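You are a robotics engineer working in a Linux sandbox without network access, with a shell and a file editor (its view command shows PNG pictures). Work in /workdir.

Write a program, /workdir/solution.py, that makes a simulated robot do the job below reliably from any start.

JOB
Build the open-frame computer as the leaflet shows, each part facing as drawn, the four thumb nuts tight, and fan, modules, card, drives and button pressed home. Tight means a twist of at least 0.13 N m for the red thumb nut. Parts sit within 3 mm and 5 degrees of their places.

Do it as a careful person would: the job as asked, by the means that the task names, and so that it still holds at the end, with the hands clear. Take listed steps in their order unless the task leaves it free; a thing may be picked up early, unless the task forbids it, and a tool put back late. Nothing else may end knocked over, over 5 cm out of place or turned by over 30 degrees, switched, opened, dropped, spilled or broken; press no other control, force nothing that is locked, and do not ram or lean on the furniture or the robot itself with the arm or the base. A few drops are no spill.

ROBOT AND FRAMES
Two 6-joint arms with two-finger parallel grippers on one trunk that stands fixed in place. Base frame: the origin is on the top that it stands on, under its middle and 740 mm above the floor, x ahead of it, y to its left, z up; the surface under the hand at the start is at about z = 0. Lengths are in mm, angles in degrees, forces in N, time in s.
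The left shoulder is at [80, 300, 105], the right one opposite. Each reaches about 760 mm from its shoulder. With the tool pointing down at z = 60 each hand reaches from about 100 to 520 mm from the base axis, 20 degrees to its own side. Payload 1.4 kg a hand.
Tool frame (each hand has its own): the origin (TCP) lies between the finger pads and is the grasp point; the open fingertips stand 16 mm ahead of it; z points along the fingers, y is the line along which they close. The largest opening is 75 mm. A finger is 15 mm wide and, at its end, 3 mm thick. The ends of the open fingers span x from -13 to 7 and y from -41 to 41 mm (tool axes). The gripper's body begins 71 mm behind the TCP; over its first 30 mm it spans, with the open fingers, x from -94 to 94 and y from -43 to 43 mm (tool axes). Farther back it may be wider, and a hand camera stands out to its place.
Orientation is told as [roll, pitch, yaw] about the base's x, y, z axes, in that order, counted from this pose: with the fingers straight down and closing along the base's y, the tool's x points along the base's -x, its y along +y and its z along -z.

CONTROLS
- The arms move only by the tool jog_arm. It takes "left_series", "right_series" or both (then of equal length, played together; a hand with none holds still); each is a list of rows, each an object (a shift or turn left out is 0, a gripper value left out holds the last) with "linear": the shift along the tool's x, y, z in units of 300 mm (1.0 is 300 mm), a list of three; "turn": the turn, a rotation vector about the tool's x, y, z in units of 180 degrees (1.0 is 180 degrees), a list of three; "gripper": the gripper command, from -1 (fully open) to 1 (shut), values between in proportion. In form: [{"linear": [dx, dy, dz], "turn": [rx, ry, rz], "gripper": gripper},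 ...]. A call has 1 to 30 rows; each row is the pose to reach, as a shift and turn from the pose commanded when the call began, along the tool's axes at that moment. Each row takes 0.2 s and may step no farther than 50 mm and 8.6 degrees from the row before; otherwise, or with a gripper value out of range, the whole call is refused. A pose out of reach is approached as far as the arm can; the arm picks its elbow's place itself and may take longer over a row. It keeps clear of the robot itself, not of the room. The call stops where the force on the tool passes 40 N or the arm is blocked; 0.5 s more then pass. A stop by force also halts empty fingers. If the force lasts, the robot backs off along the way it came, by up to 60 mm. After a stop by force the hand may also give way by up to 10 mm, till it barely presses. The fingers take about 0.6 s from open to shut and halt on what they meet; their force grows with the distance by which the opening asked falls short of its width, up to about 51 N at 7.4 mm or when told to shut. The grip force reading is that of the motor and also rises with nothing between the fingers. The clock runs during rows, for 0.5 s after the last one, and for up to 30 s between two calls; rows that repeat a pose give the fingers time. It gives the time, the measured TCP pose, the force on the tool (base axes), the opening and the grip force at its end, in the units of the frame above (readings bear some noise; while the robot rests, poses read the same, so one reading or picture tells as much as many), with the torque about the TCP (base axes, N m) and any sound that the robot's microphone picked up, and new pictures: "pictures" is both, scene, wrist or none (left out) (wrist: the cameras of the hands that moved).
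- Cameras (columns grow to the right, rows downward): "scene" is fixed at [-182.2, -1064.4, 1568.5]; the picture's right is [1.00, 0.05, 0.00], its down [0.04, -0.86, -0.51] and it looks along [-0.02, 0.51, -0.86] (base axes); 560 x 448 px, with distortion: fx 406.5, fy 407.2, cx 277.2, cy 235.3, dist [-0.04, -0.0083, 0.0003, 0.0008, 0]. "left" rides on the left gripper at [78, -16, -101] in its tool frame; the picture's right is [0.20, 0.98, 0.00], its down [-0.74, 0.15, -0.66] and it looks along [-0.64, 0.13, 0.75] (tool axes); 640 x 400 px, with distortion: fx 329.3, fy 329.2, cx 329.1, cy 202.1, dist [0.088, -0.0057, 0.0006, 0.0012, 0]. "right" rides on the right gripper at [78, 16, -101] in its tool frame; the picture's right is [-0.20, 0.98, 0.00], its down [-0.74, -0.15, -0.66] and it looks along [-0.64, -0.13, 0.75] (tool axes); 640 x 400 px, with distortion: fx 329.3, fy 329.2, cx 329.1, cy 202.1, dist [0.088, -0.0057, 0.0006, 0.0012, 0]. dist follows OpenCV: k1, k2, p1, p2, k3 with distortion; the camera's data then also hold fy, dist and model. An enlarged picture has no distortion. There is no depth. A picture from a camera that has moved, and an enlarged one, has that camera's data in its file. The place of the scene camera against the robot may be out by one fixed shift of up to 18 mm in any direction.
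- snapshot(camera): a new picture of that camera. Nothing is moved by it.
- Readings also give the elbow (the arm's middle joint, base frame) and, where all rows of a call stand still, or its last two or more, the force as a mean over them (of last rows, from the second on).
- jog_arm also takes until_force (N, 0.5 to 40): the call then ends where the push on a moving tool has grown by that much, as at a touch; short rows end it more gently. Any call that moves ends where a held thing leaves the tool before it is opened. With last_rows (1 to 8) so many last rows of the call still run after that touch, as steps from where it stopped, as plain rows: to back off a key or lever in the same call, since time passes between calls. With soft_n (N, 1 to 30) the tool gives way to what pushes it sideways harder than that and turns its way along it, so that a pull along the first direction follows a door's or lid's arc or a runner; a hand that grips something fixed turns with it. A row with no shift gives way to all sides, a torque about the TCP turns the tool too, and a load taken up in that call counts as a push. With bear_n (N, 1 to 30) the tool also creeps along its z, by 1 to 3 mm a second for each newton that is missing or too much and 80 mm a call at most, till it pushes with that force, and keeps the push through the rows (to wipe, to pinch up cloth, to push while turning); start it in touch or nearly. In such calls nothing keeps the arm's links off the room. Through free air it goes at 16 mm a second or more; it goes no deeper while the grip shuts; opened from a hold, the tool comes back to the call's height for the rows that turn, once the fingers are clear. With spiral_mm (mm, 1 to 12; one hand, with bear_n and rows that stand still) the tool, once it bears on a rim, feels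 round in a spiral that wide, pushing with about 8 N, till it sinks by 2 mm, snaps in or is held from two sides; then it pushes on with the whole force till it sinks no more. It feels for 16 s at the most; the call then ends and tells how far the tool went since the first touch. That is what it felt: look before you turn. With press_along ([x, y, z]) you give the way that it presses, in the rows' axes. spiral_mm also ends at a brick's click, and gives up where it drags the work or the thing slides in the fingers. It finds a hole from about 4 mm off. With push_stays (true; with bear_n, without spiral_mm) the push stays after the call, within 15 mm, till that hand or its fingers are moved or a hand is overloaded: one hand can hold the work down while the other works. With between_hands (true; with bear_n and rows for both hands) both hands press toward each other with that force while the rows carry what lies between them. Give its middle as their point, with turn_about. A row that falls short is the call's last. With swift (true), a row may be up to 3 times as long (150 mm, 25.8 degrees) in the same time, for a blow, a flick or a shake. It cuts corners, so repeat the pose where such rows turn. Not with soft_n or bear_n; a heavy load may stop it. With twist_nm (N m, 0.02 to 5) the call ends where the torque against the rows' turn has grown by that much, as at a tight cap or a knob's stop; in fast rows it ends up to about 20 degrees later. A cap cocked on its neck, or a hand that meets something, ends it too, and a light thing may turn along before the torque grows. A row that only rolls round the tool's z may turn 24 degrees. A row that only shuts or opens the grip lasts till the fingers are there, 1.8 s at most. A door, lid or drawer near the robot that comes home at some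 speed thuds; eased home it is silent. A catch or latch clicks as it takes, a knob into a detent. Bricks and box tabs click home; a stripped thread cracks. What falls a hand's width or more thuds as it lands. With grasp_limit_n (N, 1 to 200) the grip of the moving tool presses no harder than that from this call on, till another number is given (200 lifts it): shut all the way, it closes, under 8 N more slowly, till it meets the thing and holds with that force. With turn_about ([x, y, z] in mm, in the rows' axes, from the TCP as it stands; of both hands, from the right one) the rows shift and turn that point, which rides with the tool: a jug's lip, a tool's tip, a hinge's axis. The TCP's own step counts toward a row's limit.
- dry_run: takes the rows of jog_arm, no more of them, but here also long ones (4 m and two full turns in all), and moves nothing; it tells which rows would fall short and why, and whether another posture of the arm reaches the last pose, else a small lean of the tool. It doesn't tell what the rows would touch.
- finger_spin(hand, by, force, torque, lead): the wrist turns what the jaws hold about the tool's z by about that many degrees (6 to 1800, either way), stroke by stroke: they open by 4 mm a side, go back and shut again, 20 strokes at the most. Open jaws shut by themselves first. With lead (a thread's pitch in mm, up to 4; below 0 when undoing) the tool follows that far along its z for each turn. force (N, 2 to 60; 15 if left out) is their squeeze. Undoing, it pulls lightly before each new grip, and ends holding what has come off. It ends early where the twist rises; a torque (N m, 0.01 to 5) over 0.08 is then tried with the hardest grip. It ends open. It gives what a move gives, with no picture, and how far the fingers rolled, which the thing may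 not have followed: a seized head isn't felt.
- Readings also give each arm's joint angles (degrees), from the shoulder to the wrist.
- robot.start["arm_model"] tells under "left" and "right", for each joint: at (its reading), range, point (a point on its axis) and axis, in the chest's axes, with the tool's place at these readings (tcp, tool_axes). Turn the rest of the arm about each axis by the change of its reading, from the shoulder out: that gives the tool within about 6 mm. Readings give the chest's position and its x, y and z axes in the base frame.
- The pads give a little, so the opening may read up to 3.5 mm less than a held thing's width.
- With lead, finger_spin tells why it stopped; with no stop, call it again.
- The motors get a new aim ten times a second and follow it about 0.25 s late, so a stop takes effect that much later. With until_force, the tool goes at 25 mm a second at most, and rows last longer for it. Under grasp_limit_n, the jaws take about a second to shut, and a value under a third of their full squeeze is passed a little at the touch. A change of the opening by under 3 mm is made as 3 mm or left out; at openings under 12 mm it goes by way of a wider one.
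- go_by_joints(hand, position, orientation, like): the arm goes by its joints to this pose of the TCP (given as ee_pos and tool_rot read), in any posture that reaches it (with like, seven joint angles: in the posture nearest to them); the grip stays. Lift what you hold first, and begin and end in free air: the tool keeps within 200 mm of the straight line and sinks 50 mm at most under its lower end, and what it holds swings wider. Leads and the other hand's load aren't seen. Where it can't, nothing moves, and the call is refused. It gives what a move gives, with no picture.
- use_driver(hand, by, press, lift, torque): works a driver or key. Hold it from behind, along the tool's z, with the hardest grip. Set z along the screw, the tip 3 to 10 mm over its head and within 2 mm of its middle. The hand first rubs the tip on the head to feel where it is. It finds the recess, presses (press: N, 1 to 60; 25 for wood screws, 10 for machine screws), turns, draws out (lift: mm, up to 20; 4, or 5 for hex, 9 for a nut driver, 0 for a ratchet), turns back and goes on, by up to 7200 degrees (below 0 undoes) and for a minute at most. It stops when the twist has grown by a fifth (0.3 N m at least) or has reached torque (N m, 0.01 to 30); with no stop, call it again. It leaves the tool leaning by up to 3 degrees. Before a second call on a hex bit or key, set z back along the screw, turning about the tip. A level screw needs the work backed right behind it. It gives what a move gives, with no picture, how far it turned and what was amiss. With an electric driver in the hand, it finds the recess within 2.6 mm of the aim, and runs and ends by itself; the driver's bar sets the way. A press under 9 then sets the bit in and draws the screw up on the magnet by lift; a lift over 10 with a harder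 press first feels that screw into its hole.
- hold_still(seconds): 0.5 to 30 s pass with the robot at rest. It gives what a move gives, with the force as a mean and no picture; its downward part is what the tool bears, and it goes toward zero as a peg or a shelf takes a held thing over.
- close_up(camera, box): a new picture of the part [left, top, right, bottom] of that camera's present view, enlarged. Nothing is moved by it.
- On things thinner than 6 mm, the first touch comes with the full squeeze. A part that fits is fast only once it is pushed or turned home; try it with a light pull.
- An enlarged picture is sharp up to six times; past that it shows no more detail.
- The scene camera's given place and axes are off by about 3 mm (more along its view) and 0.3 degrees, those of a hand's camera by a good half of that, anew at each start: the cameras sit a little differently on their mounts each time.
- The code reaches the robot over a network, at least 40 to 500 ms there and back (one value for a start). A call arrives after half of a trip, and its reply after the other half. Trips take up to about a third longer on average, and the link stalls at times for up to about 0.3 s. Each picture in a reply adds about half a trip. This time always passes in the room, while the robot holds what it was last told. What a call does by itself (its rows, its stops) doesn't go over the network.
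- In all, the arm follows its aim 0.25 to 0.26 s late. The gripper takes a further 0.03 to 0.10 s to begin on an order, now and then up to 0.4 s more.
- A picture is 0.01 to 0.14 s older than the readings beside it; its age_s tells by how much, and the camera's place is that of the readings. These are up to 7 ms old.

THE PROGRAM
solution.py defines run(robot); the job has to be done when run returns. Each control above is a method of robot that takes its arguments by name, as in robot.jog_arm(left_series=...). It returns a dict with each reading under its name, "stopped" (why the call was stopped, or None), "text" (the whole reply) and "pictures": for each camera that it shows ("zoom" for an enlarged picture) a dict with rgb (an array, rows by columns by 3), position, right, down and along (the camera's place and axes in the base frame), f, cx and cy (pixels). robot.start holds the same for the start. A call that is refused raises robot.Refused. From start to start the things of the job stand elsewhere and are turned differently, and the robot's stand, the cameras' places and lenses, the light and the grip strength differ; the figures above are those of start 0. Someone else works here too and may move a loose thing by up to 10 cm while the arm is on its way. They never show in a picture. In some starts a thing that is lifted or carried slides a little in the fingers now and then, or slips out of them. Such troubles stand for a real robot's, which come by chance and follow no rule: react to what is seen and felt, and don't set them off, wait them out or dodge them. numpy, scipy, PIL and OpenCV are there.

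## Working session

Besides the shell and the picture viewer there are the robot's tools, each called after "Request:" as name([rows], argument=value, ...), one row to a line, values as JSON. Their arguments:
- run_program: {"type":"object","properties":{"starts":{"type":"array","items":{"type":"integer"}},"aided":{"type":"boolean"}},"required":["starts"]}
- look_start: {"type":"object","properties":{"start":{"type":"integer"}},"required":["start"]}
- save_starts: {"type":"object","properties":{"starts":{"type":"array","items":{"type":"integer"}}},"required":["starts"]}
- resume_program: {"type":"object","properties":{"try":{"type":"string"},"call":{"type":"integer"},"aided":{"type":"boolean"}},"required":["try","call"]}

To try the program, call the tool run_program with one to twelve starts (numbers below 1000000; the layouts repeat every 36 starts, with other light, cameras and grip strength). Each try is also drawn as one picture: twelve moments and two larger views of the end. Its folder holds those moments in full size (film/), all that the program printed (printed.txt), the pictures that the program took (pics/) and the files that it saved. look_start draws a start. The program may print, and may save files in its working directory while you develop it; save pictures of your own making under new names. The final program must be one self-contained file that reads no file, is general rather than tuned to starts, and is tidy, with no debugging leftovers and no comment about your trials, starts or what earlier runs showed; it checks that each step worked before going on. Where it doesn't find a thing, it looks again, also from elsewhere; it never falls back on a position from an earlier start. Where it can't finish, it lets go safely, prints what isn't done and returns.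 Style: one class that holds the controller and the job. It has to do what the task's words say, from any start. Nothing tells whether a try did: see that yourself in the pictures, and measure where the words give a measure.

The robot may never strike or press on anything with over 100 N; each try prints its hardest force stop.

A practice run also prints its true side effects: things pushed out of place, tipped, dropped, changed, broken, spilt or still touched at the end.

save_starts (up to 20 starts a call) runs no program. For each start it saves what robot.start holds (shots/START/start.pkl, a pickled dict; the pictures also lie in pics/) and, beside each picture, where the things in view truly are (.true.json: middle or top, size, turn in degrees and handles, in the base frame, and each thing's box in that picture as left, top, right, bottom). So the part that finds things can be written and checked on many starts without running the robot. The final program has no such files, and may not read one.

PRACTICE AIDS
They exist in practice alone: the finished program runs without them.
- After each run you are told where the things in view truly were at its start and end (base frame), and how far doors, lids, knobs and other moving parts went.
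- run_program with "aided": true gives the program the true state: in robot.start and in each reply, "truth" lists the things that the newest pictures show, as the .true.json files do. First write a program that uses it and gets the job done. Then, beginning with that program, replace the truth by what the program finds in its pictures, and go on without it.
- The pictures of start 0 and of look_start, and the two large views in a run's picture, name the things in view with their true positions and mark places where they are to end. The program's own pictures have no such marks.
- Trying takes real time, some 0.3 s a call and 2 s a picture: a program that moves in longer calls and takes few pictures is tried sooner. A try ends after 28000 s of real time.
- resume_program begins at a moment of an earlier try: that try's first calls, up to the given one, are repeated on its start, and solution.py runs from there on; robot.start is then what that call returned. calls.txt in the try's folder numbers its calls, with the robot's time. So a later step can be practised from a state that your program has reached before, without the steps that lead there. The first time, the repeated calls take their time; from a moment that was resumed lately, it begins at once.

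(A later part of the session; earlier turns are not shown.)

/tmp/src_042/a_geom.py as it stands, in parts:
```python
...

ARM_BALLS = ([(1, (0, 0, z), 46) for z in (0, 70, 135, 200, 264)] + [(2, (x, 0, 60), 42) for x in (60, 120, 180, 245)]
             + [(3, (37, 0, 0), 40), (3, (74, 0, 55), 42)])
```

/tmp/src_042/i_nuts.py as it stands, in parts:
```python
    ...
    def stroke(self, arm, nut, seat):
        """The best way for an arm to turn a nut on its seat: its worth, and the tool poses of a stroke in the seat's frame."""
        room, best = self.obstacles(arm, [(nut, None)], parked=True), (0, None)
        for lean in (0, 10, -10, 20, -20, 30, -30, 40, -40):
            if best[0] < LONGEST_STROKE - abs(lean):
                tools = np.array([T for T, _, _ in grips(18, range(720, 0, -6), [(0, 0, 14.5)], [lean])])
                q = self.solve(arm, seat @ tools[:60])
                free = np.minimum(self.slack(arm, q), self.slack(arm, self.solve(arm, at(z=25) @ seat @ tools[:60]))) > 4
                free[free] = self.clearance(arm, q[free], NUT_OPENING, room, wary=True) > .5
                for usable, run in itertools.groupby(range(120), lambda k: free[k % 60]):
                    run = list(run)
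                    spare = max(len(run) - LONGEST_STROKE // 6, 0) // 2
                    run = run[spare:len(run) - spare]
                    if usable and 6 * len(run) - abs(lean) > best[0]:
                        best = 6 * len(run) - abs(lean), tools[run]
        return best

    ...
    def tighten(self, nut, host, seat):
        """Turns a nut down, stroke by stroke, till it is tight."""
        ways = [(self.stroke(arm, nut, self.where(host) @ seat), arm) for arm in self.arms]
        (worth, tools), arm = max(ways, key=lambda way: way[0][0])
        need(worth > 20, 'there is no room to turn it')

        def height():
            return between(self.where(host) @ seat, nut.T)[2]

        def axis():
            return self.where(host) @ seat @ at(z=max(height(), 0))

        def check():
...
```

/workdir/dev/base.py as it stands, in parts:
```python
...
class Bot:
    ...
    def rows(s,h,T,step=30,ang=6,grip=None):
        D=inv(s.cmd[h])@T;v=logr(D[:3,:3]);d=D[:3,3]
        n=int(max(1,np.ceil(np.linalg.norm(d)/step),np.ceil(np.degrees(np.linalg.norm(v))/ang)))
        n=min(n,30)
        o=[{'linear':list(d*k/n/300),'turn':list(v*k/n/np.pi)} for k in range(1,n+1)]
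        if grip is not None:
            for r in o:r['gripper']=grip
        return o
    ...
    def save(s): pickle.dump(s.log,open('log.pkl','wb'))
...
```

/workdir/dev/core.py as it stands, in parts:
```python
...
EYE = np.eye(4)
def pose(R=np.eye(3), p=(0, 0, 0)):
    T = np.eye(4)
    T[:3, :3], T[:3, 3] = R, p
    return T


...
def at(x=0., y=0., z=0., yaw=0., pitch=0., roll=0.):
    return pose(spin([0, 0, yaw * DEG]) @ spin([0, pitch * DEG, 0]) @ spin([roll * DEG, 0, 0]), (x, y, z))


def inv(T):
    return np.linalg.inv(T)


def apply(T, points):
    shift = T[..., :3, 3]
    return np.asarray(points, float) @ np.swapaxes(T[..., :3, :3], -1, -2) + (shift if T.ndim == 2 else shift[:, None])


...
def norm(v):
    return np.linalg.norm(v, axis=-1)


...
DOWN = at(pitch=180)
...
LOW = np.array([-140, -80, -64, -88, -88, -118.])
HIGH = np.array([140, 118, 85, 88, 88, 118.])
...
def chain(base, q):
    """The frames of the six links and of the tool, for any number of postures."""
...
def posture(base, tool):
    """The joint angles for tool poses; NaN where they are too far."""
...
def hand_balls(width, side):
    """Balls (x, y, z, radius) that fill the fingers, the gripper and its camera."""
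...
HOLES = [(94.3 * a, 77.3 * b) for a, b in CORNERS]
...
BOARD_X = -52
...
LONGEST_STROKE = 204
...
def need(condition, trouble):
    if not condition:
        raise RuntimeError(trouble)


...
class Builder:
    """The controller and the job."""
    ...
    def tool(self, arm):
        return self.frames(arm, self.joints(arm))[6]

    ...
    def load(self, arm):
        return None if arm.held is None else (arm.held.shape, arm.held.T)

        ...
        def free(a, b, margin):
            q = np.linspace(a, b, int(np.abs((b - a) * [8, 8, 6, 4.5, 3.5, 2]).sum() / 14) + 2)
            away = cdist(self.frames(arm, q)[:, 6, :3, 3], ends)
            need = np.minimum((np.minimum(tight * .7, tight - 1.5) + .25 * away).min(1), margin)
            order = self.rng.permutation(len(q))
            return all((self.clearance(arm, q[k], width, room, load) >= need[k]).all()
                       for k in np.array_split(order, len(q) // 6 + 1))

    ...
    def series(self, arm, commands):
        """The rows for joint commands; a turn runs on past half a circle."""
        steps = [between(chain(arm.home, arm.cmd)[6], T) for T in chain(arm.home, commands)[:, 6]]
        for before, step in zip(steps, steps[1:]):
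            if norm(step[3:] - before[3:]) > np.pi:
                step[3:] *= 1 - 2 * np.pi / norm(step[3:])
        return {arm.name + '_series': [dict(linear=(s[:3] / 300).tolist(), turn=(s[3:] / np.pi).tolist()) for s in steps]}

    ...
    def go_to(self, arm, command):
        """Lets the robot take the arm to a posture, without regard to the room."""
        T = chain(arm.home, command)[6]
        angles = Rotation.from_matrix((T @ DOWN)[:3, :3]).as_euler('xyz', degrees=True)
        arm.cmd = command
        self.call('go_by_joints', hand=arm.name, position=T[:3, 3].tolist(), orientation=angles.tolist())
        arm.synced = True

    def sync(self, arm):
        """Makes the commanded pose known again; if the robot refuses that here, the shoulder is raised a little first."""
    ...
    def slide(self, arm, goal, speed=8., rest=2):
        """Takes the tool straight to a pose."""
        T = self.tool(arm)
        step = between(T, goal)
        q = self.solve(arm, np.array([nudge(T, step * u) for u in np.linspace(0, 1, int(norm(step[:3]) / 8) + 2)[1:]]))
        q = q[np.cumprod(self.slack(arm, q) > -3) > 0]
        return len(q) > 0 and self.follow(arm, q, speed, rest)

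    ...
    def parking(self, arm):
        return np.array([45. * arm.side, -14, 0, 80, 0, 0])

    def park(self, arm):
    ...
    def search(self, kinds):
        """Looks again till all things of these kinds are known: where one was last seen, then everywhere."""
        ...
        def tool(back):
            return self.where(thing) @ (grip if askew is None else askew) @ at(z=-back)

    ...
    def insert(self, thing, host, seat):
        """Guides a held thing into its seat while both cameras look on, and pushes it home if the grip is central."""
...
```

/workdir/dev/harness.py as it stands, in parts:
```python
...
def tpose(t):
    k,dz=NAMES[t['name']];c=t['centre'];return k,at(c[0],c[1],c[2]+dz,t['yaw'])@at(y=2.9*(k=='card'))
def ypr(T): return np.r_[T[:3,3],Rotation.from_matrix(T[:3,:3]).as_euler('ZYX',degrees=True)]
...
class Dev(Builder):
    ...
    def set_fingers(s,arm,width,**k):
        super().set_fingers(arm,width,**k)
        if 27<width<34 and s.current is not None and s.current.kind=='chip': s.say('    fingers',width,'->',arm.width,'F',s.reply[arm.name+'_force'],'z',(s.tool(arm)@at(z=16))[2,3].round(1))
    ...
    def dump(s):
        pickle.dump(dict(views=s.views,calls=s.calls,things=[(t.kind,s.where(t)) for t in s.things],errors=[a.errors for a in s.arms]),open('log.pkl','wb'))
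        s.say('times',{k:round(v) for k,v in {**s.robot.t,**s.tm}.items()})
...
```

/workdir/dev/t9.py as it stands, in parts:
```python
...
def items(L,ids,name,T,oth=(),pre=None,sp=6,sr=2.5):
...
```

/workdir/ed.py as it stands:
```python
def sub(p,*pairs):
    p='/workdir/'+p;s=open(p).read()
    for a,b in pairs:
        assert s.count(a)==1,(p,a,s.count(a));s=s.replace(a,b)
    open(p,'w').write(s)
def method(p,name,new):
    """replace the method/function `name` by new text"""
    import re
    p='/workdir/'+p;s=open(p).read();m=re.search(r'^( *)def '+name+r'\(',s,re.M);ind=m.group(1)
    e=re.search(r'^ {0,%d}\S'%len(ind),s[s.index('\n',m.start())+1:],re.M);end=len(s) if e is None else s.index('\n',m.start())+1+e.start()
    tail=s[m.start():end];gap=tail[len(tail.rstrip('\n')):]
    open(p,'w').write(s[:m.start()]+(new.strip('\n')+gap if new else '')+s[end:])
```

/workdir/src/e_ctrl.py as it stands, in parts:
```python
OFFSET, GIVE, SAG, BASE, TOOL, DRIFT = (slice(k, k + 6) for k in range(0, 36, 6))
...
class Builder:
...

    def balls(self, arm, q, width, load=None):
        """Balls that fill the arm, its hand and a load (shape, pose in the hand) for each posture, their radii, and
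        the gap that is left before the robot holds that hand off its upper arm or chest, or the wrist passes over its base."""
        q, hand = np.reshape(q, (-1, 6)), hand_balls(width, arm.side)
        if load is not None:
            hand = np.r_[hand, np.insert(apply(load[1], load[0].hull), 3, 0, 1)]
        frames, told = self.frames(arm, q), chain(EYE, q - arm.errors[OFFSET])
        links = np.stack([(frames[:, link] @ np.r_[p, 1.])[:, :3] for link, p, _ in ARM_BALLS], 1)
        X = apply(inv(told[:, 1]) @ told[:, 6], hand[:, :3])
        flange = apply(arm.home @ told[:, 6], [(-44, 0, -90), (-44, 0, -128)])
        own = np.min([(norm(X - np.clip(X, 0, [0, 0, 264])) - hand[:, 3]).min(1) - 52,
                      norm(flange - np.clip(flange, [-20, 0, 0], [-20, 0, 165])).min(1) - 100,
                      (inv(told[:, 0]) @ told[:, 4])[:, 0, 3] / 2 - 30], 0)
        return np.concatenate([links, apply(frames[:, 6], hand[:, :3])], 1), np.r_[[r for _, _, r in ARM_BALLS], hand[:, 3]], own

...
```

```bash
cd /workdir; cat > dev/keep.py <<'EOF'
import sys;sys.path.insert(0,'/workdir/dev')
from harness import *
import re
def gaps(side,q,w):
    told=chain(EYE,q);hand=hand_balls(w,side);X=apply(inv(told[:,1])@told[:,6],hand[:,:3]);fl=apply(at(60,300*side,105)@told[:,6],[(-44,0,-90),(-44,0,-128)])
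    return np.minimum((norm(X-np.clip(X,0,[0,0,264]))-hand[:,3]).min(1)-52,norm(fl-np.clip(fl,[-20,0,0],[-20,0,165])).min(1)-100)
def main(robot):
    b=Builder(robot);rng=np.random.default_rng(1);out=[]
    for arm in b.arms: b.sync(arm);b.slide(arm,at(-50,0,45)@b.tool(arm),15);b.park(arm)
    for arm in b.arms:
      for w,count in ((29,450),(0,120),(70,120)):
        b.go_to(arm,np.array([0,-14,0,80,0,0.]));b.set_fingers(arm,w);b.go_to(arm,np.array([0,-14,0,80,0,0.]));n=0
        while n<(count if arm.side>0 else count//2):
            az=rng.uniform(-125,110)*arm.side;r=rng.uniform(50,200);T=at(60,300*arm.side)@at(yaw=az)@at(r,0,rng.uniform(20,130),rng.uniform(0,360),rng.uniform(-45,45))@DOWN
            d=at(yaw=az)[:3,0]
            if rng.random()<.25:
                a=rng.uniform(-20,90)*arm.side;d=at(yaw=a)[:3,0];T[:2,3]=d[:2]*rng.uniform(40,130)
            q=posture(arm.home,np.array([pose(p=d*u)@T for u in np.arange(160,-20,-2.5)]));ok=np.nan_to_num(np.minimum(q-LOW,HIGH-q).min(1),nan=-9)>1
            g=gaps(arm.side,np.nan_to_num(q),w);k=np.flatnonzero(g<45)
            if not len(k): continue
            q=q[k[0]:k[0]+30];ok=np.cumprod(ok[k[0]:k[0]+30])>0;q=q[ok];g=g[k[0]:k[0]+30][ok]
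            if len(q)<12 or g.min()>12: continue
            lead=np.linspace(arm.cmd,q[0],5)[1:-1];q=q[:27]
            try: text=robot.dry_run(**b.series(arm,np.r_[lead,q]))['text']
            except robot.Refused as e: text='REFUSED '+str(e)
            out.append((arm.side,w,q,text));n+=1
      b.go_to(arm,b.parking(arm))
    pickle.dump(out,open('keep.pkl','wb'))
    for o in out[:5]: print(o[3][:500])
EOF
cat > solution.py <<'EOF'
import sys; sys.path.insert(0,'/workdir/dev')
from keep import main
def run(robot): main(robot)
EOF
```

```text
(no output)
```

Request:
run_program(starts=[87], aided=true)

```text
start 87: the program ran to its end; ended at 354 s after 1067 calls; force stops 0; side effects: none; picture: runs/046_start87/film.png
truly, at the start (base frame, mm): open frame middle [220.0, 209.0, 23.0], turned -89.0 degrees; green motherboard middle [180.0, 504.0, 36.0], turned -89.0 degrees; cpu chip middle [290.0, -28.0, 16.0], turned -90.0 degrees; heat sink middle [278.0, -182.0, 18.0], turned -71.0 degrees; red thumb nut middle [482.0, -96.0, 10.0], turned -173.0 degrees; heat sink fan middle [221.0, 782.0, 8.0], turned -164.0 degrees; ram module middle [335.0, 536.0, 21.0], turned -79.0 degrees; ram module middle [372.0, 543.0, 21.0], turned -79.0 degrees; graphics card middle [219.0, -326.0, 42.0], turned -89.0 degrees; solid-state drive middle [205.0, 653.0, 54.0], turned -82.0 degrees; solid-state drive middle [199.0, 692.0, 54.0], turned -82.0 degrees; start button middle [169.0, -39.0, 12.0], turned -142.0 degrees; computer leaflet middle [516.0, 166.0, 133.0], turned -89.0 degrees; card stand middle [222.0, -328.0, 8.0], turned -89.0 degrees; module stand middle [353.0, 540.0, 5.0], turned -79.0 degrees; chip stand middle [290.0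, -28.0, 7.0], turned -90.0 degrees
truly, at the end (base frame, mm): open frame middle [220.0, 209.0, 23.0], turned -89.0 degrees; green motherboard middle [180.0, 504.0, 36.0], turned -89.0 degrees; cpu chip middle [290.0, -28.0, 16.0], turned -90.0 degrees; heat sink middle [278.0, -182.0, 18.0], turned -71.0 degrees; heat sink fan middle [221.0, 782.0, 8.0], turned -164.0 degrees; ram module middle [335.0, 536.0, 21.0], turned -79.0 degrees; ram module middle [372.0, 543.0, 21.0], turned -79.0 degrees; graphics card middle [219.0, -326.0, 42.0], turned -89.0 degrees; solid-state drive middle [205.0, 653.0, 54.0], turned -82.0 degrees; solid-state drive middle [199.0, 692.0, 54.0], turned -82.0 degrees; start button middle [169.0, -39.0, 12.0], turned -142.0 degrees; card stand middle [222.0, -328.0, 8.0], turned -89.0 degrees; module stand middle [353.0, 540.0, 5.0], turned -79.0 degrees; drive stand middle [202.0, 672.0, 11.0], turned -82.0 degrees; computer leaflet middle [516.0, 166.0, 133.0], turned -89.0 degrees
left hand would fall short: row 26, 27, 28, 29, 30 (row 26: the arm would meet the robot's body; short by 5.0 mm and 0.0 degrees; no clear posture reaches the last pose from here; it does with the tool turned by [-13.0, 6.0, -4.0] degrees about the base axes)
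every row is in reach
left hand would fall short: row 27, 28, 29 (row 27: the arm would meet the robot's body; short by 3.0 mm and 0.0 degrees; no clear posture reaches the last pose from here)
left hand would fall short: row 29, 30 (row 29: the arm would meet the robot's body; short by 4.0 mm and 0.0 degrees; no clear posture reaches the last pose from here; it does with the tool turned by [9.0, 11.0, 2.0] degrees about the base axes)
left hand would fall short: row 4, 5, 6, 7, 8, 9, 10, 11, 12, 13, 14, 15, 16, 17, 18, 19, 20, 21, 22, 23, 24, 25, 26, 27, 28, 29, 30 (row 4: the arm would meet the robot's body; short by 121.0 mm and 20.0 degrees; no clear posture reaches the last pose from here)
```

```bash
cd /workdir; cat > keepfit.py <<'EOF'
import sys;sys.path.insert(0,'/workdir/dev')
from keep import *
D=pickle.load(open('runs/046_start87/keep.pkl','rb'));B=[];free=[];why=Counter()
for side,w,q,text in D:
    m=re.search(r'fall short: row ([\d, ]+) \(row \d+: ([^;]*); short by ([\d.]+)',text)
    if m is None: why[text[:22]]+=1;free.append((side,w,q[-1]));continue
    i=int(m[1].split(',')[0])-4;why[m[2],i>0]+=1
    if i>0 and 'meet' in m[2] and float(m[3])<12: B.append((side,w,(q[i]+q[i-1])/2))
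def parts(side,w,q):
    told=chain(EYE,q);hand=hand_balls(w,side);X=apply(inv(told[1])@told[6],hand[:,:3]);fl=apply(at(60,300*side,105)@told[6],[(-44,0,-90),(-44,0,-128)])
    g=norm(X-np.clip(X,0,[0,0,264]))-hand[:,3]-52;k=g.argmin()
    return g[k],(norm(fl-np.clip(fl,[-20,0,0],[-20,0,165])).min()-100),hand[k],X[k]
if __name__=='__main__':
    print(why,len(B));G={}
    for b in B:
        g,c,h,X=parts(*b);key='chest' if c<g else ('finger%d'%(h[2]//25*25) if h[2]>-70 else 'ball%d,%d'%(h[0],h[2]))+(' low' if X[2]<0 else '')+f' w{b[1]}'*int(h[2]>-70)
        G.setdefault(key,[]).append(min(g,c))
    for k,v in sorted(G.items()): print(k,len(v),np.percentile(v,[0,10,50,90,100]).round(1))
    print('free',np.percentile([min(parts(*f)[:2]) for f in free],[0,5,25,50]))
EOF
python keepfit.py
```

```text
Counter({'every row is in reach': 518, ("the arm would meet the robot's body", True): 295, ("the arm would meet the robot's body", False): 222}) 295
ball-14,-88 15 [-9.1 -7.3  1.4 35.2 43.2]
ball-14,-88 low 38 [-20.8 -16.3  -5.6  13.3  24.2]
ball-44,-88 2 [-3.2 -2.7 -0.5  1.6  2.2]
ball-44,-88 low 13 [-11.5  -7.5   4.1  14.   25.3]
ball-74,-88 1 [7.8 7.8 7.8 7.8 7.8]
ball-74,-88 low 10 [-21.3 -11.2  13.2  35.4  39.6]
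ball30,-118 low 1 [3.7 3.7 3.7 3.7 3.7]
ball78,-103 21 [-13.4 -13.   -0.3  23.4  36.4]
ball78,-103 low 54 [-17.4 -12.6  -6.6  11.7  25.5]
chest 60 [-18.7 -16.2  -6.5  18.3  40.8]
finger-25 low w29 10 [-7.9 -6.5 -4.3 -3.1 -2.7]
finger-25 low w70 6 [-7.8 -7.1 -5.1 -4.1 -3.8]
finger-50 low w0 1 [-4.3 -4.3 -4.3 -4.3 -4.3]
finger-50 low w29 16 [-11.4  -9.2  -5.9  -0.6  24. ]
finger-50 low w70 9 [-12.8  -9.   -4.8  27.6  30.7]
finger-50 w70 1 [-9.5 -9.5 -9.5 -9.5 -9.5]
finger-75 low w29 2 [-5.1 -5.  -4.8 -4.5 -4.4]
finger-75 low w70 30 [-9.6 -7.3  0.3 20.9 31.8]
finger-75 w70 2 [-11.3 -10.1  -5.3  -0.4   0.8]
finger0 low w29 2 [-3.8 -3.8 -3.7 -3.5 -3.5]
finger0 low w70 1 [-5.2 -5.2 -5.2 -5.2 -5.2]
free [-21.12 -17.31  -7.78  -0.93]
```

```bash
cd /workdir; cat > lay.py <<'EOF'
import sys,glob,json;sys.path.insert(0,'/workdir/dev')
from harness import *
done={}
for r in glob.glob('runs/0[34]*/log.txt'):
    n=int(r.split('start')[1].split('/')[0].split('_')[0])%36
    if open(r).read().count('DONE drive')>=2: done[n]=1
for n in range(36):
    T=None
    for f in glob.glob(f'shots/{n}/pics/*.true.json'):
        j=json.load(open(f))
        for t in (j if isinstance(j,list) else j.get('things',j.get('truth'))):
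            if t['name']=='open frame': T=tpose(t)[1]
    if T is None: print(n,'?');continue
    d=[min(norm((T@at(BOARD_X+x,y))[:2,3]-[60,s*300]) for s in(1,-1)).round() for x,y in HOLES]
    print(n,ypr(T)[[0,1,3]].round(),[int(x) for x in d],'done' if n in done else '',end=' | ' if n%2==0 else '\n')
EOF
python lay.py; python - <<'EOF'
import sys;sys.path.insert(0,'/workdir')
from keepfit import *
for b in sorted(B,key=lambda b:-min(parts(*b)[:2]))[:70:2]:
    g,c,h,X=parts(*b);T=chain(at(60,300*b[0],105),b[2])[6];print(b[0],b[1],b[2].round(),T[:3,3].round(),round(g),round(c),h[:3].round())
EOF
```

```text
0 [ 342. -252.  -88.] [277, 361, 405, 206]  | 1 [313. 190. -90.] [179, 364, 332, 233] done
2 [312. -70. -89.] [283, 380, 395, 256] done | 3 [344. 149. -96.] [222, 409, 376, 274] 
4 [260. 148. -94.] [133, 339, 288, 224]  | 5 [ 333. -254. -101.] [304, 341, 415, 190] 
6 [ 249.   12. -179.] [393, 277, 412, 257] done | 7 [313.  90. -90.] [187, 416, 336, 307] 
8 [347. 186. -90.] [212, 396, 366, 262] done | 9 [311. -62. -92.] [278, 380, 399, 263] 
10 [313.  90. -90.] [187, 416, 336, 307]  | 11 [320. 222.  -3.] [184, 306, 118, 337] 
12 [320. 246. -90.] [205, 351, 350, 207]  | 13 [349.  84. -86.] [215, 447, 362, 340] 
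14 [ 300. -124.  -16.] [162, 385, 315, 275]  | 15 [220. 209. -89.] [97, 272, 241, 158] 
16 [259. 224.  91.] [356, 126, 256, 277]  | 17 [335. 245. -86.] [206, 367, 355, 226] 
18 [310. -45. -92.] [265, 388, 389, 275]  | 19 [315. -47. -88.] [267, 396, 382, 275] 
20 [328. 206.  -8.] [188, 321, 134, 347] done | 21 [304.  52. -88.] [192, 432, 331, 338] done
22 [322. 157. -90.] [185, 387, 339, 262]  | 23 [ 331. -147.  -92.] [358, 363, 461, 223] 
24 [292. 157. -89.] [152, 360, 307, 243] done | 25 [313. 240. -90.] [196, 346, 341, 203] done
26 [ 278. -251.  -87.] [233, 298, 350, 143] done | 27 [ 316. -160.  -89.] [335, 348, 438, 204] done
28 [269.  88. -89.] [146, 383, 291, 288] done | 29 [313. 140. -90.] [176, 387, 331, 268] done
30 [264. 127.  91.] [400, 183, 308, 309] done | 31 [313.  40. -89.] [208, 446, 346, 345] done
32 [ 260. -105.   -6.] [141, 366, 294, 260] done | 33 [283.  89. -88.] [156, 392, 302, 295] 
34 [319. 151. -85.] [170, 387, 323, 271] done | 35 [318. 244. -93.] [211, 348, 353, 202] done
1 29 [122.  11.  43.  71. -21. -28.] [ 72. 430.  42.] 43 367 [-14.  36. -88.]
1 0 [-86.   1.  22.  41.  27. -43.] [137. -46. 102.] 190 41 [  78.  -16. -103.]
-1 70 [ 75. -17.  59.  46. -22. -96.] [ 206. -155.   29.] 40 97 [-74.  36. -88.]
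-1 70 [-51. -18.  65.  40. -39. -94.] [  54. -512.   41.] 35 363 [-74.  36. -88.]
-1 70 [-76. -18.  57.  53. -12. -84.] [  22. -470.   23.] 32 373 [-50.  48. -64.]
1 29 [-92.   5.  50.  46.  39.  72.] [191. 111.  29.] 85 30 [-14. -36. -88.]
1 0 [-108.   -4.   38.   86.   26.   37.] [120. 174. 114.] 36 28 [-14. -36. -88.]
1 70 [ 85. -21.  44.  68.   1.  46.] [ 39. 441.  73.] 27 380 [ -7. -47. -49.]
-1 29 [-54. -29.  63.  21.  16. -22.] [ 221. -468.   29.] 25 391 [  78.   16. -103.]
-1 29 [ 83. -12.  63.  49. -38. -74.] [ 211. -194.   38.] 25 98 [-44.  36. -88.]
1 0 [ 63. -32.  63.  20. -15.  18.] [196. 497.  44.] 24 396 [  78.  -16. -103.]
1 70 [-31. -35.  65.  32.  18. -29.] [239. 229.  22.] 24 220 [  78.  -16. -103.]
-1 29 [-78. -25.  60.  23.  10. -16.] [ 127. -526.   27.] 24 413 [  78.   16. -103.]
-1 29 [ 71. -23.  63.  48.  37.  93.] [ -20. -112.   56.] 22 68 [-74. -36. -88.]
1 29 [ 99. -20.  58.  58. -31. -79.] [161. 448.  56.] 20 356 [-74.  36. -88.]
1 29 [-105.   -7.   43.   69.   22.   54.] [116. 140.  69.] 51 19 [-14. -36. -88.]
1 70 [62. 14. 38. 70. 16. 24.] [ 64. 442.  32.] 18 415 [  78.  -16. -103.]
1 70 [ 69. -27.  55.  57.  19. -75.] [103. 449.  30.] 18 365 [ -7.  48. -64.]
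1 70 [ 72. -25.  48.  66.  -2.  69.] [ 71. 449.  61.] 17 370 [ -7. -48. -64.]
1 70 [-81.   2.  36.  28. -11.  24.] [ 95. -18.  26.] 114 16 [  78.  -16. -103.]
1 29 [106.  -9.  53.  72. -37. -51.] [156. 422.  82.] 15 352 [-44.  36. -88.]
1 70 [-23.  -3.  48.  70. -26. -43.] [115. 168.  60.] 15 197 [ -7.  48. -64.]
1 29 [ 89. -19.  43.  70.  -2. -22.] [ 84. 423.  72.] 14 379 [  78.  -16. -103.]
1 70 [-83.  -6.  42.  29.  -2.   5.] [93. 14. 38.] 76 14 [  78.  -16. -103.]
1 29 [-31. -10.  53.  64. -13. -36.] [109. 197.  32.] 14 189 [-14.  36. -88.]
-1 29 [-89. -34.  50.  69.  10. -65.] [  54. -427.   66.] 13 345 [-14.  36. -88.]
1 29 [114. -17.  56.  59. -13. -60.] [ 81. 438.  27.] 13 345 [-14.  36. -88.]
1 29 [114. -26.  58.  55.   6. -62.] [ 26. 434.  21.] 12 336 [-14.  36. -88.]
1 70 [ -61.  -25.   55.   62.   11. -100.] [122. 162.  28.] 11 134 [-50.  48. -64.]
1 29 [62. 14. 37. 76. 18. 22.] [ 54. 433.  53.] 11 407 [  78.  -16. -103.]
-1 70 [ 89.  29.  -4.  78.  -3. -15.] [88. -1. 64.] 84 11 [  78.   16. -103.]
-1 0 [113. -10.  42.  66. -39. -77.] [117. -81. 112.] 73 11 [-74.  36. -88.]
1 70 [-84.  11.  22.  51.  -3.  29.] [102.  10.  33.] 108 10 [  78.  -16. -103.]
1 29 [111. -32.  50.  75. -23.  98.] [ 39. 425.  64.] 10 327 [-14. -36. -88.]
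1 29 [-86.  10.  18.  57.   3. -29.] [68.  8. 60.] 127 9 [  78.  -16. -103.]
```

```bash
cd /workdir; cat >> dev/keep.py <<'EOF'
def first(robot,b,arm,rows):
    try: text=robot.dry_run(**b.series(arm,rows))['text']
    except robot.Refused as e: return None
    m=re.search(r'fall short: row ([\d, ]+) \(row \d+: ([^;]*); short by ([\d.]+)',text)
    return len(rows) if m is None else int(m[1].split(',')[0])-1 if 'body' in m[2] else None
def main2(robot,seed):
    b=Builder(robot);rng=np.random.default_rng(seed);out=[];t0=time.time()
    for arm in b.arms: b.sync(arm);b.slide(arm,at(-50,0,45)@b.tool(arm),15);b.park(arm)
    for arm in b.arms:
      for w,count in ((29,330),(10,120),(70,150)):
        b.go_to(arm,np.array([0,-14,0,80,0,0.]));b.set_fingers(arm,w);b.go_to(arm,np.array([0,-14,0,80,0,0.]));n=0
        while n<count:
            az=rng.uniform(-115,105)*arm.side;lean=50 if rng.random()<.75 else 100
            T=at(60,300*arm.side)@at(yaw=az)@at(rng.uniform(50,190),0,rng.uniform(15,130 if lean<60 else 300),rng.uniform(0,360),rng.uniform(-lean,lean),rng.normal(0,4))@DOWN
            if rng.random()<.25: T[:2,3]=at(yaw=rng.uniform(-30,90)*arm.side)[:2,0]*rng.uniform(50,170)
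            q=posture(arm.home,T)
            if not np.nan_to_num(np.minimum(q-LOW,HIGH-q).min(),nan=-9)>1 or not -35<gaps(arm.side,q[None],w)[0]<10: continue
            if apply(T,hand_balls(w,arm.side)[:,:3])[:,2].min()<5: continue
            mid=np.r_[q[0]*.6,-5,5,70,q[4]*.5,q[5]];rows=np.r_[np.linspace(arm.cmd,mid,5)[1:],np.linspace(mid,q,27)[1:]];k=first(robot,b,arm,rows)
            if k is None or k<5: continue
            if k==30: out.append((arm.side,w,rows[4:],None));n+=.3;continue
            fine=np.r_[rows[np.unique(np.r_[0:4,np.linspace(4,k-1,10).astype(int)])],np.linspace(rows[k-1],rows[k],9)[1:]];j=first(robot,b,arm,fine)
            if j is not None and len(fine)-9<j<len(fine): out.append((arm.side,w,np.r_[rows[4:k],fine[j-1:j]],fine[j]));n+=1
      b.go_to(arm,b.parking(arm))
    pickle.dump(out,open('keep.pkl','wb'));print(len(out),time.time()-t0)
EOF
cat > solution.py <<'EOF'
import sys; sys.path.insert(0,'/workdir/dev')
from keep import main2
def run(robot): main2(robot,int(abs(robot.start['left_ee_pos'][0]*10+robot.start['right_ee_pos'][1]*10)))
EOF
```

```text
(no output)
```

Request:
run_program(starts=[87,80], aided=true)

```text
start 87: the program ran to its end; ended at 922 s after 3032 calls; force stops 0; side effects: none; picture: runs/047_start87/film.png
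truly, at the start (base frame, mm): open frame middle [220.0, 209.0, 23.0], turned -89.0 degrees; green motherboard middle [180.0, 504.0, 36.0], turned -89.0 degrees; cpu chip middle [290.0, -28.0, 16.0], turned -90.0 degrees; heat sink middle [278.0, -182.0, 18.0], turned -71.0 degrees; red thumb nut middle [482.0, -96.0, 10.0], turned -173.0 degrees; heat sink fan middle [221.0, 782.0, 8.0], turned -164.0 degrees; ram module middle [335.0, 536.0, 21.0], turned -79.0 degrees; ram module middle [372.0, 543.0, 21.0], turned -79.0 degrees; graphics card middle [219.0, -326.0, 42.0], turned -89.0 degrees; solid-state drive middle [205.0, 653.0, 54.0], turned -82.0 degrees; solid-state drive middle [199.0, 692.0, 54.0], turned -82.0 degrees; start button middle [169.0, -39.0, 12.0], turned -142.0 degrees; computer leaflet middle [516.0, 166.0, 133.0], turned -89.0 degrees; card stand middle [222.0, -328.0, 8.0], turned -89.0 degrees; module stand middle [353.0, 540.0, 5.0], turned -79.0 degrees; chip stand middle [290.0, -28.0, 7.0], turned -90.0 degrees
truly, at the end (base frame, mm): open frame middle [220.0, 209.0, 23.0], turned -89.0 degrees; green motherboard middle [180.0, 504.0, 36.0], turned -89.0 degrees; cpu chip middle [290.0, -28.0, 16.0], turned -90.0 degrees; heat sink middle [278.0, -182.0, 18.0], turned -71.0 degrees; heat sink fan middle [221.0, 782.0, 8.0], turned -164.0 degrees; ram module middle [335.0, 536.0, 21.0], turned -79.0 degrees; ram module middle [372.0, 543.0, 21.0], turned -79.0 degrees; graphics card middle [219.0, -326.0, 42.0], turned -89.0 degrees; solid-state drive middle [205.0, 653.0, 54.0], turned -82.0 degrees; solid-state drive middle [199.0, 692.0, 54.0], turned -82.0 degrees; start button middle [169.0, -39.0, 12.0], turned -142.0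 degrees; card stand middle [222.0, -328.0, 8.0], turned -89.0 degrees; module stand middle [353.0, 540.0, 5.0], turned -79.0 degrees; drive stand middle [202.0, 672.0, 11.0], turned -82.0 degrees; computer leaflet middle [516.0, 166.0, 133.0], turned -89.0 degrees
1775 587.4012711048126

start 80: the program ran to its end; ended at 241 s after 2919 calls; force stops 0; side effects: none; picture: runs/047_start80/film.png
truly, at the start (base frame, mm): open frame middle [347.0, 186.0, 23.0], turned -90.0 degrees; green motherboard middle [268.0, 484.0, 36.0], turned -94.0 degrees; heat sink middle [445.0, -70.0, 18.0], turned 83.0 degrees; heat sink fan middle [516.0, 693.0, 8.0], turned 173.0 degrees; ram module middle [511.0, 481.0, 21.0], turned -104.0 degrees; ram module middle [548.0, 472.0, 21.0], turned -104.0 degrees; graphics card middle [207.0, -264.0, 42.0], turned -56.0 degrees; solid-state drive middle [368.0, 646.0, 54.0], turned -106.0 degrees; solid-state drive middle [379.0, 685.0, 54.0], turned -106.0 degrees; start button middle [500.0, 347.0, 12.0], turned 5.0 degrees; drive stand middle [374.0, 665.0, 11.0], turned -106.0 degrees; card stand middle [210.0, -263.0, 8.0], turned -56.0 degrees; module stand middle [530.0, 477.0, 5.0], turned -104.0 degrees
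truly, at the end (base frame, mm): open frame middle [347.0, 186.0, 23.0], turned -90.0 degrees; green motherboard middle [268.0, 484.0, 36.0], turned -94.0 degrees; heat sink fan middle [516.0, 693.0, 8.0], turned 173.0 degrees; ram module middle [511.0, 481.0, 21.0], turned -104.0 degrees; ram module middle [548.0, 472.0, 21.0], turned -104.0 degrees; graphics card middle [207.0, -264.0, 42.0], turned -56.0 degrees; solid-state drive middle [368.0, 646.0, 54.0], turned -106.0 degrees; solid-state drive middle [379.0, 685.0, 54.0], turned -106.0 degrees; start button middle [500.0, 347.0, 12.0], turned 5.0 degrees; card stand middle [210.0, -263.0, 8.0], turned -56.0 degrees; drive stand middle [374.0, 665.0, 11.0], turned -106.0 degrees; module stand middle [530.0, 477.0, 5.0], turned -104.0 degrees
1710 455.663290977478
```

```bash
cd /workdir; cat > keepfit2.py <<'EOF'
import sys,glob;sys.path.insert(0,'/workdir/dev')
from keep import *
from scipy.optimize import least_squares
D=sum((pickle.load(open(f,'rb')) for f in glob.glob('runs/047*/keep.pkl')),[])
Bd=[(s,w,(r[-1]+f)/2) for s,w,r,f in D if f is not None];Fr=[(s,w,r[-1]) for s,w,r,f in D if f is None]+[(s,w,r[-4]) for s,w,r,f in D[::4] if len(r)>4]
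S=np.array([x[0] for x in Bd+Fr]);W=np.array([x[1] for x in Bd+Fr],float);Q=np.array([x[2] for x in Bd+Fr]);nb=len(Bd);print(nb,len(Fr))
F=chain(EYE,Q);HOME=np.array([at(60,300*s,105) for s in S])
old=np.array([gaps(s,q[None],w)[0] for s,w,q in Bd+Fr]);print('old',np.percentile(old[:nb],[1,5,25,50,75,95,99]).round(1))
# moving balls: link, mode (0 plain,1 both y, 2 finger, 3 by side), x,y,z,r
MB=[(6,2,0,2,12,5),(6,2,-25,6,-12,8),(6,2,-60,14,-50,14),(6,2,-85,14,-68,14),(6,2,-5,14,-55,14),(6,1,-74,30,-88,23),(6,1,-14,30,-88,23),(6,0,-44,0,-120,40),(6,0,-44,0,-160,42),(6,3,78,-16,-103,25),(3,0,37,0,0,40),(3,0,74,0,55,42),(2,0,245,0,60,42)]
# static capsules: frame (1 link1, 0 link0, -1 home, -2 base mirrored), a,b,r
SC=[(1,0,0,0,0,0,264,46),(1,0,-10,0,0,10,0,50),(-1,0,0,-105,0,0,-40,45),(-2,-12,0,0,-12,0,165,55),(-2,-12,0,100,-12,0,600,40),(-1,0,-90,-100,0,90,-100,30)]
def unpack(p): return p[:4*len(MB)].reshape(-1,4),p[4*len(MB):].reshape(-1,7)
def table(p):
    mb,sc=unpack(p);P=[];R=[];I=[]
    for i,((l,m,*_),(x,y,z,r)) in enumerate(zip(MB,mb)):
        for sg in ((1,-1) if m in(1,2) else (1,)):
            yy=sg*(y+W/2*(m==2))*(S if m==3 else 1)+0*W
            P.append(F[:,l,:3,0]*x+F[:,l,:3,1]*yy[:,None]+F[:,l,:3,2]*z+F[:,l,:3,3]);R.append(r);I.append(i)
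    P=np.stack(P,1);R=np.array(R);G=[]
    for (f,*_),c in zip(SC,sc):
        X=(P-F[:,f,None,:3,3])@F[:,f,:3,:3] if f>=0 else P.copy() if f==-1 else P+HOME[:,None,:3,3]
        if f==-2: X[...,1]*=S[:,None]
        a,b=c[:3],c[3:6];t=np.clip((X-a)@(b-a)/((b-a)@(b-a)+1e-6),0,1);g=norm(X-a-t[...,None]*(b-a))-R-c[6]
        if f==1: g[:,[MB[i][0]==2 for i in I]]=99
        G.append(g)
    return np.stack(G,2),np.array(I)
p0=np.r_[np.array([m[2:] for m in MB],float).ravel(),np.array([c[1:] for c in SC],float).ravel()]
def res(p,soft):
    G=table(p)[0].reshape(len(Q),-1);m=G.min(1);g=m-soft*np.log(np.exp(-(G-m[:,None])/soft).sum(1)) if soft else m
    return np.r_[g[:nb],np.minimum(g[nb:],0),(p-p0)*.1]
if __name__=='__main__':
    p=p0
    for soft,fs in ((3,5),(1,2),(0,1.5)):
        p=least_squares(res,p,args=(soft,),loss='soft_l1',f_scale=fs,max_nfev=25).x;r=res(p,0);print(np.percentile(r[:nb],[1,5,25,50,75,95,99]).round(1),(r[nb:len(Q)]<-3).sum(),flush=True)
    G,I=table(p);k=G[:nb].reshape(nb,-1).argmin(1);bi,ci=I[k//len(SC)],k%len(SC);mb,sc=unpack(p)
    for i,m in enumerate(mb): print(MB[i][:2],m.round(),(bi==i).sum(),np.bincount(ci[bi==i],minlength=len(SC)))
    for i,c in enumerate(sc): print(SC[i][0],c.round(),(ci==i).sum(),np.percentile(r[:nb][ci==i],[5,50,95]).round(1) if (ci==i).any() else '')
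    np.save('/tmp/keep.npy',p)
EOF
time python keepfit2.py
```

```text
1942 2414
old [-31.1 -24.6 -15.4  -8.3  -2.3  22.9  57.7]
[-7.3 -3.6 -0.7  1.1  2.9  5.8  8.9] 14
[-7.8 -4.2 -1.5  0.2  1.8  4.9  8. ] 16
[-7.9 -4.3 -1.6  0.1  1.7  4.9  7.8] 18
(6, 2) [-0.  0.  6. 11.] 547 [113  26  20  41   0 347]
(6, 2) [-29.   7. -22.  10.] 93 [15 16  0  7  0 55]
(6, 2) [-56.  -6. -70.  38.] 180 [16 57  1 70  0 36]
(6, 2) [-87.  20. -61.   8.] 204 [ 11  43   1 126   0  23]
(6, 2) [  0.  16. -52.  12.] 291 [ 54 195  12  17   0  13]
(6, 1) [-81.  31. -76.  12.] 57 [16  7  4 23  0  7]
(6, 1) [ -7.  32. -79.  14.] 49 [13 27  5  4  0  0]
(6, 0) [ -47.    2. -123.   33.] 2 [1 0 0 0 0 1]
(6, 0) [ -44.    2. -192.   38.] 8 [0 1 0 7 0 0]
(6, 3) [  83.  -19. -113.   18.] 422 [ 90 195  53  77   0   7]
(3, 0) [40. -1. 53. 41.] 17 [0 0 0 8 9 0]
(3, 0) [98.  0. 83. 22.] 72 [ 0  0  0 72  0  0]
(2, 0) [245.  -0.  60.  42.] 0 [0 0 0 0 0 0]
1 [ -4.  -1. -14. -10.   5. 264.  41.] 329 [-3.1  0.1  3.3]
1 [ 4.  1. 44.  4. -0.  1. 40.] 567 [-3.   0.1  3.7]
-1 [-32.  15. -96.  -0.  -0.  -8.  58.] 96 [-4.3  0.1  2.7]
-2 [ 36.   5.   8. -70.   3. 265.  22.] 452 [-4.3  0.1  5.6]
-2 [-16.  10. 100. -22.  -3. 600. -32.] 9 [-2.7  0.2  1. ]
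-1 [  2. -76. -69.   3.  77. -69.  35.] 489 [-6.9  0.2  5.8]
real	8m51.229s
user	7m26.394s
sys	0m40.756s
```

```bash
cd /workdir; cat > /tmp/e.py <<'EOF'
from ed import *
sub('src/a_geom.py',('''ARM_BALLS = (''','''def guarded_balls(width, side):
    """Balls on the tool that the robot itself keeps off its body."""
    fingers = [(0, 0, 6, 11), (-29, 7, -22, 10), (-56, -6, -70, 38), (-87, 20, -61, 8), (0, 16, -52, 12)]
    pairs = [(x, y + width / 2, z, r) for x, y, z, r in fingers] + [(-81, 31, -76, 12), (-7, 32, -79, 14)]
    return np.array([(x, y * sign, z, r) for x, y, z, r in pairs for sign in (-1, 1)]
                    + [(-47, 0, -123, 33), (-44, 0, -192, 38), (83, -19 * side, -113, 18)])


def off_capsule(points, radii, a, b, radius):
    """The narrowest gap between each row of balls and a capsule."""
    points, axis = points - a, np.subtract(b, a)
    return (norm(points - np.clip(points @ axis / (axis @ axis), 0, 1)[..., None] * axis) - radii).min(-1) - radius


def own_gap(side, q, balls):
    """The gap that is left, in each posture, before the robot holds balls on the tool off its upper arm, the arm's
    foot or its mast, or before the wrist passes over that foot."""
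    frames, radii = chain(EYE, q), np.r_[balls[:, 3], 41, 22]
    X = np.concatenate([apply(frames[:, 6], balls[:, :3]), apply(frames[:, 3], [(40, 0, 53), (98, 0, 83)])], 1)
    on_arm, X = (X - frames[:, 1, None, :3, 3]) @ frames[:, 1, :3, :3], X * [1, side, 1]
    return np.min([off_capsule(on_arm, radii, (-4, 0, -14), (-10, 0, 264), 41), off_capsule(on_arm, radii, (4, 0, 0), (4, 0, 44), 40),
                   off_capsule(X, radii, (-32, 0, -96), (0, 0, -8), 58), off_capsule(X, radii, (2, -77, -69), (2, 77, -69), 35),
                   off_capsule(X, radii, (-24, -295, -97), (-130, -297, 160), 22),
                   (inv(frames[:, 0]) @ frames[:, 4])[:, 0, 3] / 2 - 26], 0) - 4


ARM_BALLS = ('''))
method('src/e_ctrl.py','balls','''
    def balls(self, arm, q, width, load=None):
        """Balls that fill the arm, its hand and a load (shape, pose in the hand) for each posture, their radii, and
        the gap that they leave to the robot itself."""
        q = np.reshape(q, (-1, 6))
        load = np.zeros((0, 4)) if load is None else np.insert(apply(load[1], load[0].hull), 3, 0, 1)
        hand, frames = np.r_[hand_balls(width, arm.side), load], self.frames(arm, q)
        links = np.stack([(frames[:, link] @ np.r_[p, 1.])[:, :3] for link, p, _ in ARM_BALLS], 1)
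        own = own_gap(arm.side, q - arm.errors[OFFSET], np.r_[guarded_balls(width, arm.side), load + [0, 0, 0, 8]])
        return np.concatenate([links, apply(frames[:, 6], hand[:, :3])], 1), np.r_[[r for _, _, r in ARM_BALLS], hand[:, 3]], own
''')
EOF
python /tmp/e.py; ./mk.sh; cat > /tmp/t2.py <<'EOF'
import sys,glob;sys.path.insert(0,'/workdir/dev')
from keep import *
D=sum((pickle.load(open(f,'rb')) for f in glob.glob('/workdir/runs/047*/keep.pkl')),[])
sys.path.insert(0,'/workdir');import keepfit
for name,Bd in (('train',[(s,w,(r[-1]+f)/2) for s,w,r,f in D if f is not None]),('test',keepfit.B)):
    g=np.array([own_gap(s,q[None],guarded_balls(w,s))[0] for s,w,q in Bd]);print(name,np.percentile(g,[1,5,25,50,75,95,99]).round(1))
EOF
python /tmp/t2.py; sed -i 's/^for arm in b.arms:/for arm in b.arms[:1]:/; /^D=pickle/,$d' /tmp/t.py; cat >> /tmp/t.py <<'EOF'
D=pickle.load(open('/workdir/runs/045_start87/log.pkl','rb'))
for c in D['calls']:
    if c['n'] in(365,367,368,395,431,456,856,855):
        a=c['arms'][0];print(c['n'],own_gap(1,np.array([a['read'],a['cmd']]),guarded_balls(11,1)))
EOF
python /tmp/t.py
```

```text
train [-13.1  -8.7  -5.7  -4.   -2.3   0.7   3.7]
test [-12.8  -9.4  -5.7  -3.2  -1.2   2.8   4.9]
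[136.32 354.95  34.39 -89.76   0.09   0.04] [291.72 167.    34.2  -89.76   0.09   0.04]
l  -60 ............................................................
l  -50 ............................................................
l  -40 .................................,,,oo....oo,,,.............
l  -30 ..........................,,,,oooooooooooooooooooo,,,,......
l  -20 .......................,,,oooooooooooooooooooooooooooo,,,...
l  -10 ....................,,ooooooooooooo#ooooooooooooooooooooo,,,
l    0 ,,,..............,,,oooooooooooo####oooooooooooooooooooooooo
l   10 ,,,,...........,,,,ooooooooooo######oooooooooooo##oooooooooo
l   20 ,,,,............,,,ooooooooo##########oooooooooo####oooooooo
l   30 o,,,...........,,,,ooooooooo#############oooooooww###woooooo
l   40 oo,,,,..........,,ooooooooooo##,,,,,,,,,,,,,,,,,,xxxxxxooooo
l   50 oooo,,,,,........oooooooooo,,,,,,,,,,,....,,,,,,,,,,xxxxoooo
l   60 ooooooooo.........ooooooo,,,,,,.................,,,,,,oooooo
367 [7.51 5.16]
368 [6.45 6.45]
395 [6.77 6.77]
431 [5.88 5.88]
456 [6.06 6.06]
855 [21.1  14.72]
856 [20.67 14.72]
```

```bash
cd /workdir; cat > /tmp/e.py <<'EOF'
from ed import *
sub('src/a_geom.py',("[:, 0, 3] / 2 - 26], 0) - 4","[:, 0, 3] / 2 - 22], 0) - 8"))
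sub('src/i_nuts.py',("""        for lean in (0, 10, -10, 20, -20, 30, -30, 40, -40):
            if best[0] < LONGEST_STROKE - abs(lean):
""","""        for lean in (0, 10, -10, 20, -20, 30, -30, 35, -35, 40, -40):
            step = 6 * (1 - abs(lean) / 200)
            if best[0] < LONGEST_STROKE / 6 * step:
"""),("""                    if usable and 6 * len(run) - abs(lean) > best[0]:
                        best = 6 * len(run) - abs(lean), tools[run]
""","""                    if usable and step * len(run) > best[0]:
                        best = step * len(run), tools[run]
"""),("need(worth > 20,","need(worth > 24,"))
EOF
python /tmp/e.py; ./mk.sh; python /tmp/t.py | sed -n 7,13p; cat feas.py
```

```text
l  -10 ....................,,ooooooooooooooooooooooooooooooooooo,,,
l    0 ,,,..............,,,ooooooooooooo##ooooooooooooooooooooooooo
l   10 ,,,,...........,,,,oooooooooooo#####oooooooooooooooooooooooo
l   20 ,,,,............,,,oooooooooo########oooooooooooo##ooooooooo
l   30 o,,,...........,,,,oooooooooo##########ooooooooooo###ooooooo
l   40 oo,,,,..........,,oooooooooooo#,,,,,,,,,,,,,,,,,,ooxxxoooooo
l   50 oooo,,,,,........oooooooooo,,,,,,,,,,,....,,,,,,,,,,oooooooo
import sys,glob,json;sys.path.insert(0,'/workdir/dev')
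from harness import *
class Fake:
    def __init__(s,n): s.start=pickle.load(open(f'/workdir/shots/{n}/start.pkl','rb'))
def world(n,seed=None):
    b=Builder(Fake(n));rng=np.random.default_rng(n if seed is None else seed)
    for f in glob.glob(f'/workdir/shots/{n}/pics/*.true.json'):
        J=json.load(open(f));J=J if isinstance(J,list) else J['things']
        for t in J:
            if t['name'] in NAMES:
                k,T=tpose(t)
                if not any(o.kind==k and norm(o.T[:2,3]-T[:2,3])<5 for o in b.things): b.add_thing(k,T,spread(1,1))
    for a in b.arms: a.errors[OFFSET]=rng.normal(size=6)*[1,1.5,2,2.5,2,3];a.read=a.cmd=b.parking(a);a.width=0
    return b
if __name__=='__main__':
  for n in map(int,sys.argv[1:]):
    b=world(n);fr=b.all_of('frame')[0];bo=b.all_of('board')[0];out=[]
    from collections import Counter
    c=Counter(t.kind for t in b.things);miss={k:v-c[k] for k,v in dict(spacer=4,nut=4,module=2,drive=2,card=1,chip=1,sink=1,fan=1,button=1,leaflet=1).items() if c[k]<v}
    B=at(BOARD_X,0,17.6)
    steps=[('spacer',at(BOARD_X+x,y,0)) for x,y in HOLES]+[('board',B)]+[('nut',B@at(*p)) for p in HOLES[:2]]+[('chip',B@at(*SOCKET,3)),('sink',B@at(*SOCKET,7.4))]+[('nut',B@at(*p,13.7)) for p in POSTS]+[('fan',B@at(*SOCKET,37))]+[('module',B@at(*p)) for p in SLOTS]+[('card',B@at(*CARD_SLOT)),('button',at(*RING,3))]+[('drive',at(*p)) for p in BAYS[::-1]]
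    for kind,S in steps:
        G=fr.T@S;loose=[t for t in b.all_of(kind) if not t.placed]
        if not loose: continue
        t0=time.time();way,t=b.best_way(loose,G);c=way.cost
        if c<np.inf: s=f'{kind[:3]}:'+''.join(a.name[0] for a,k in way.holds)+('' if way.spot is None else 'T')+f'{c:.0f}'+(f'({time.time()-t0:.0f}s)' if time.time()-t0>3 else '')
        else:
            f=lambda st:''.join(x for i,x in enumerate('LR') if cheapest(st[0][i],lambda k:st[1](i,k)[0])[1]<np.inf) or '!!'
            s=f'[{kind[:3].upper()} {f(b.outset(t))}>{f(b.station(t,G,True))}]'
        t.T=G;t.placed=True
        if kind=='nut': s+='/%d'%max(b.stroke(a,t,G)[0] for a in b.arms)
        out.append(s)
    print(n,ypr(fr.T)[[0,1,3]].round(),miss or '',' '.join(out),flush=True)
```

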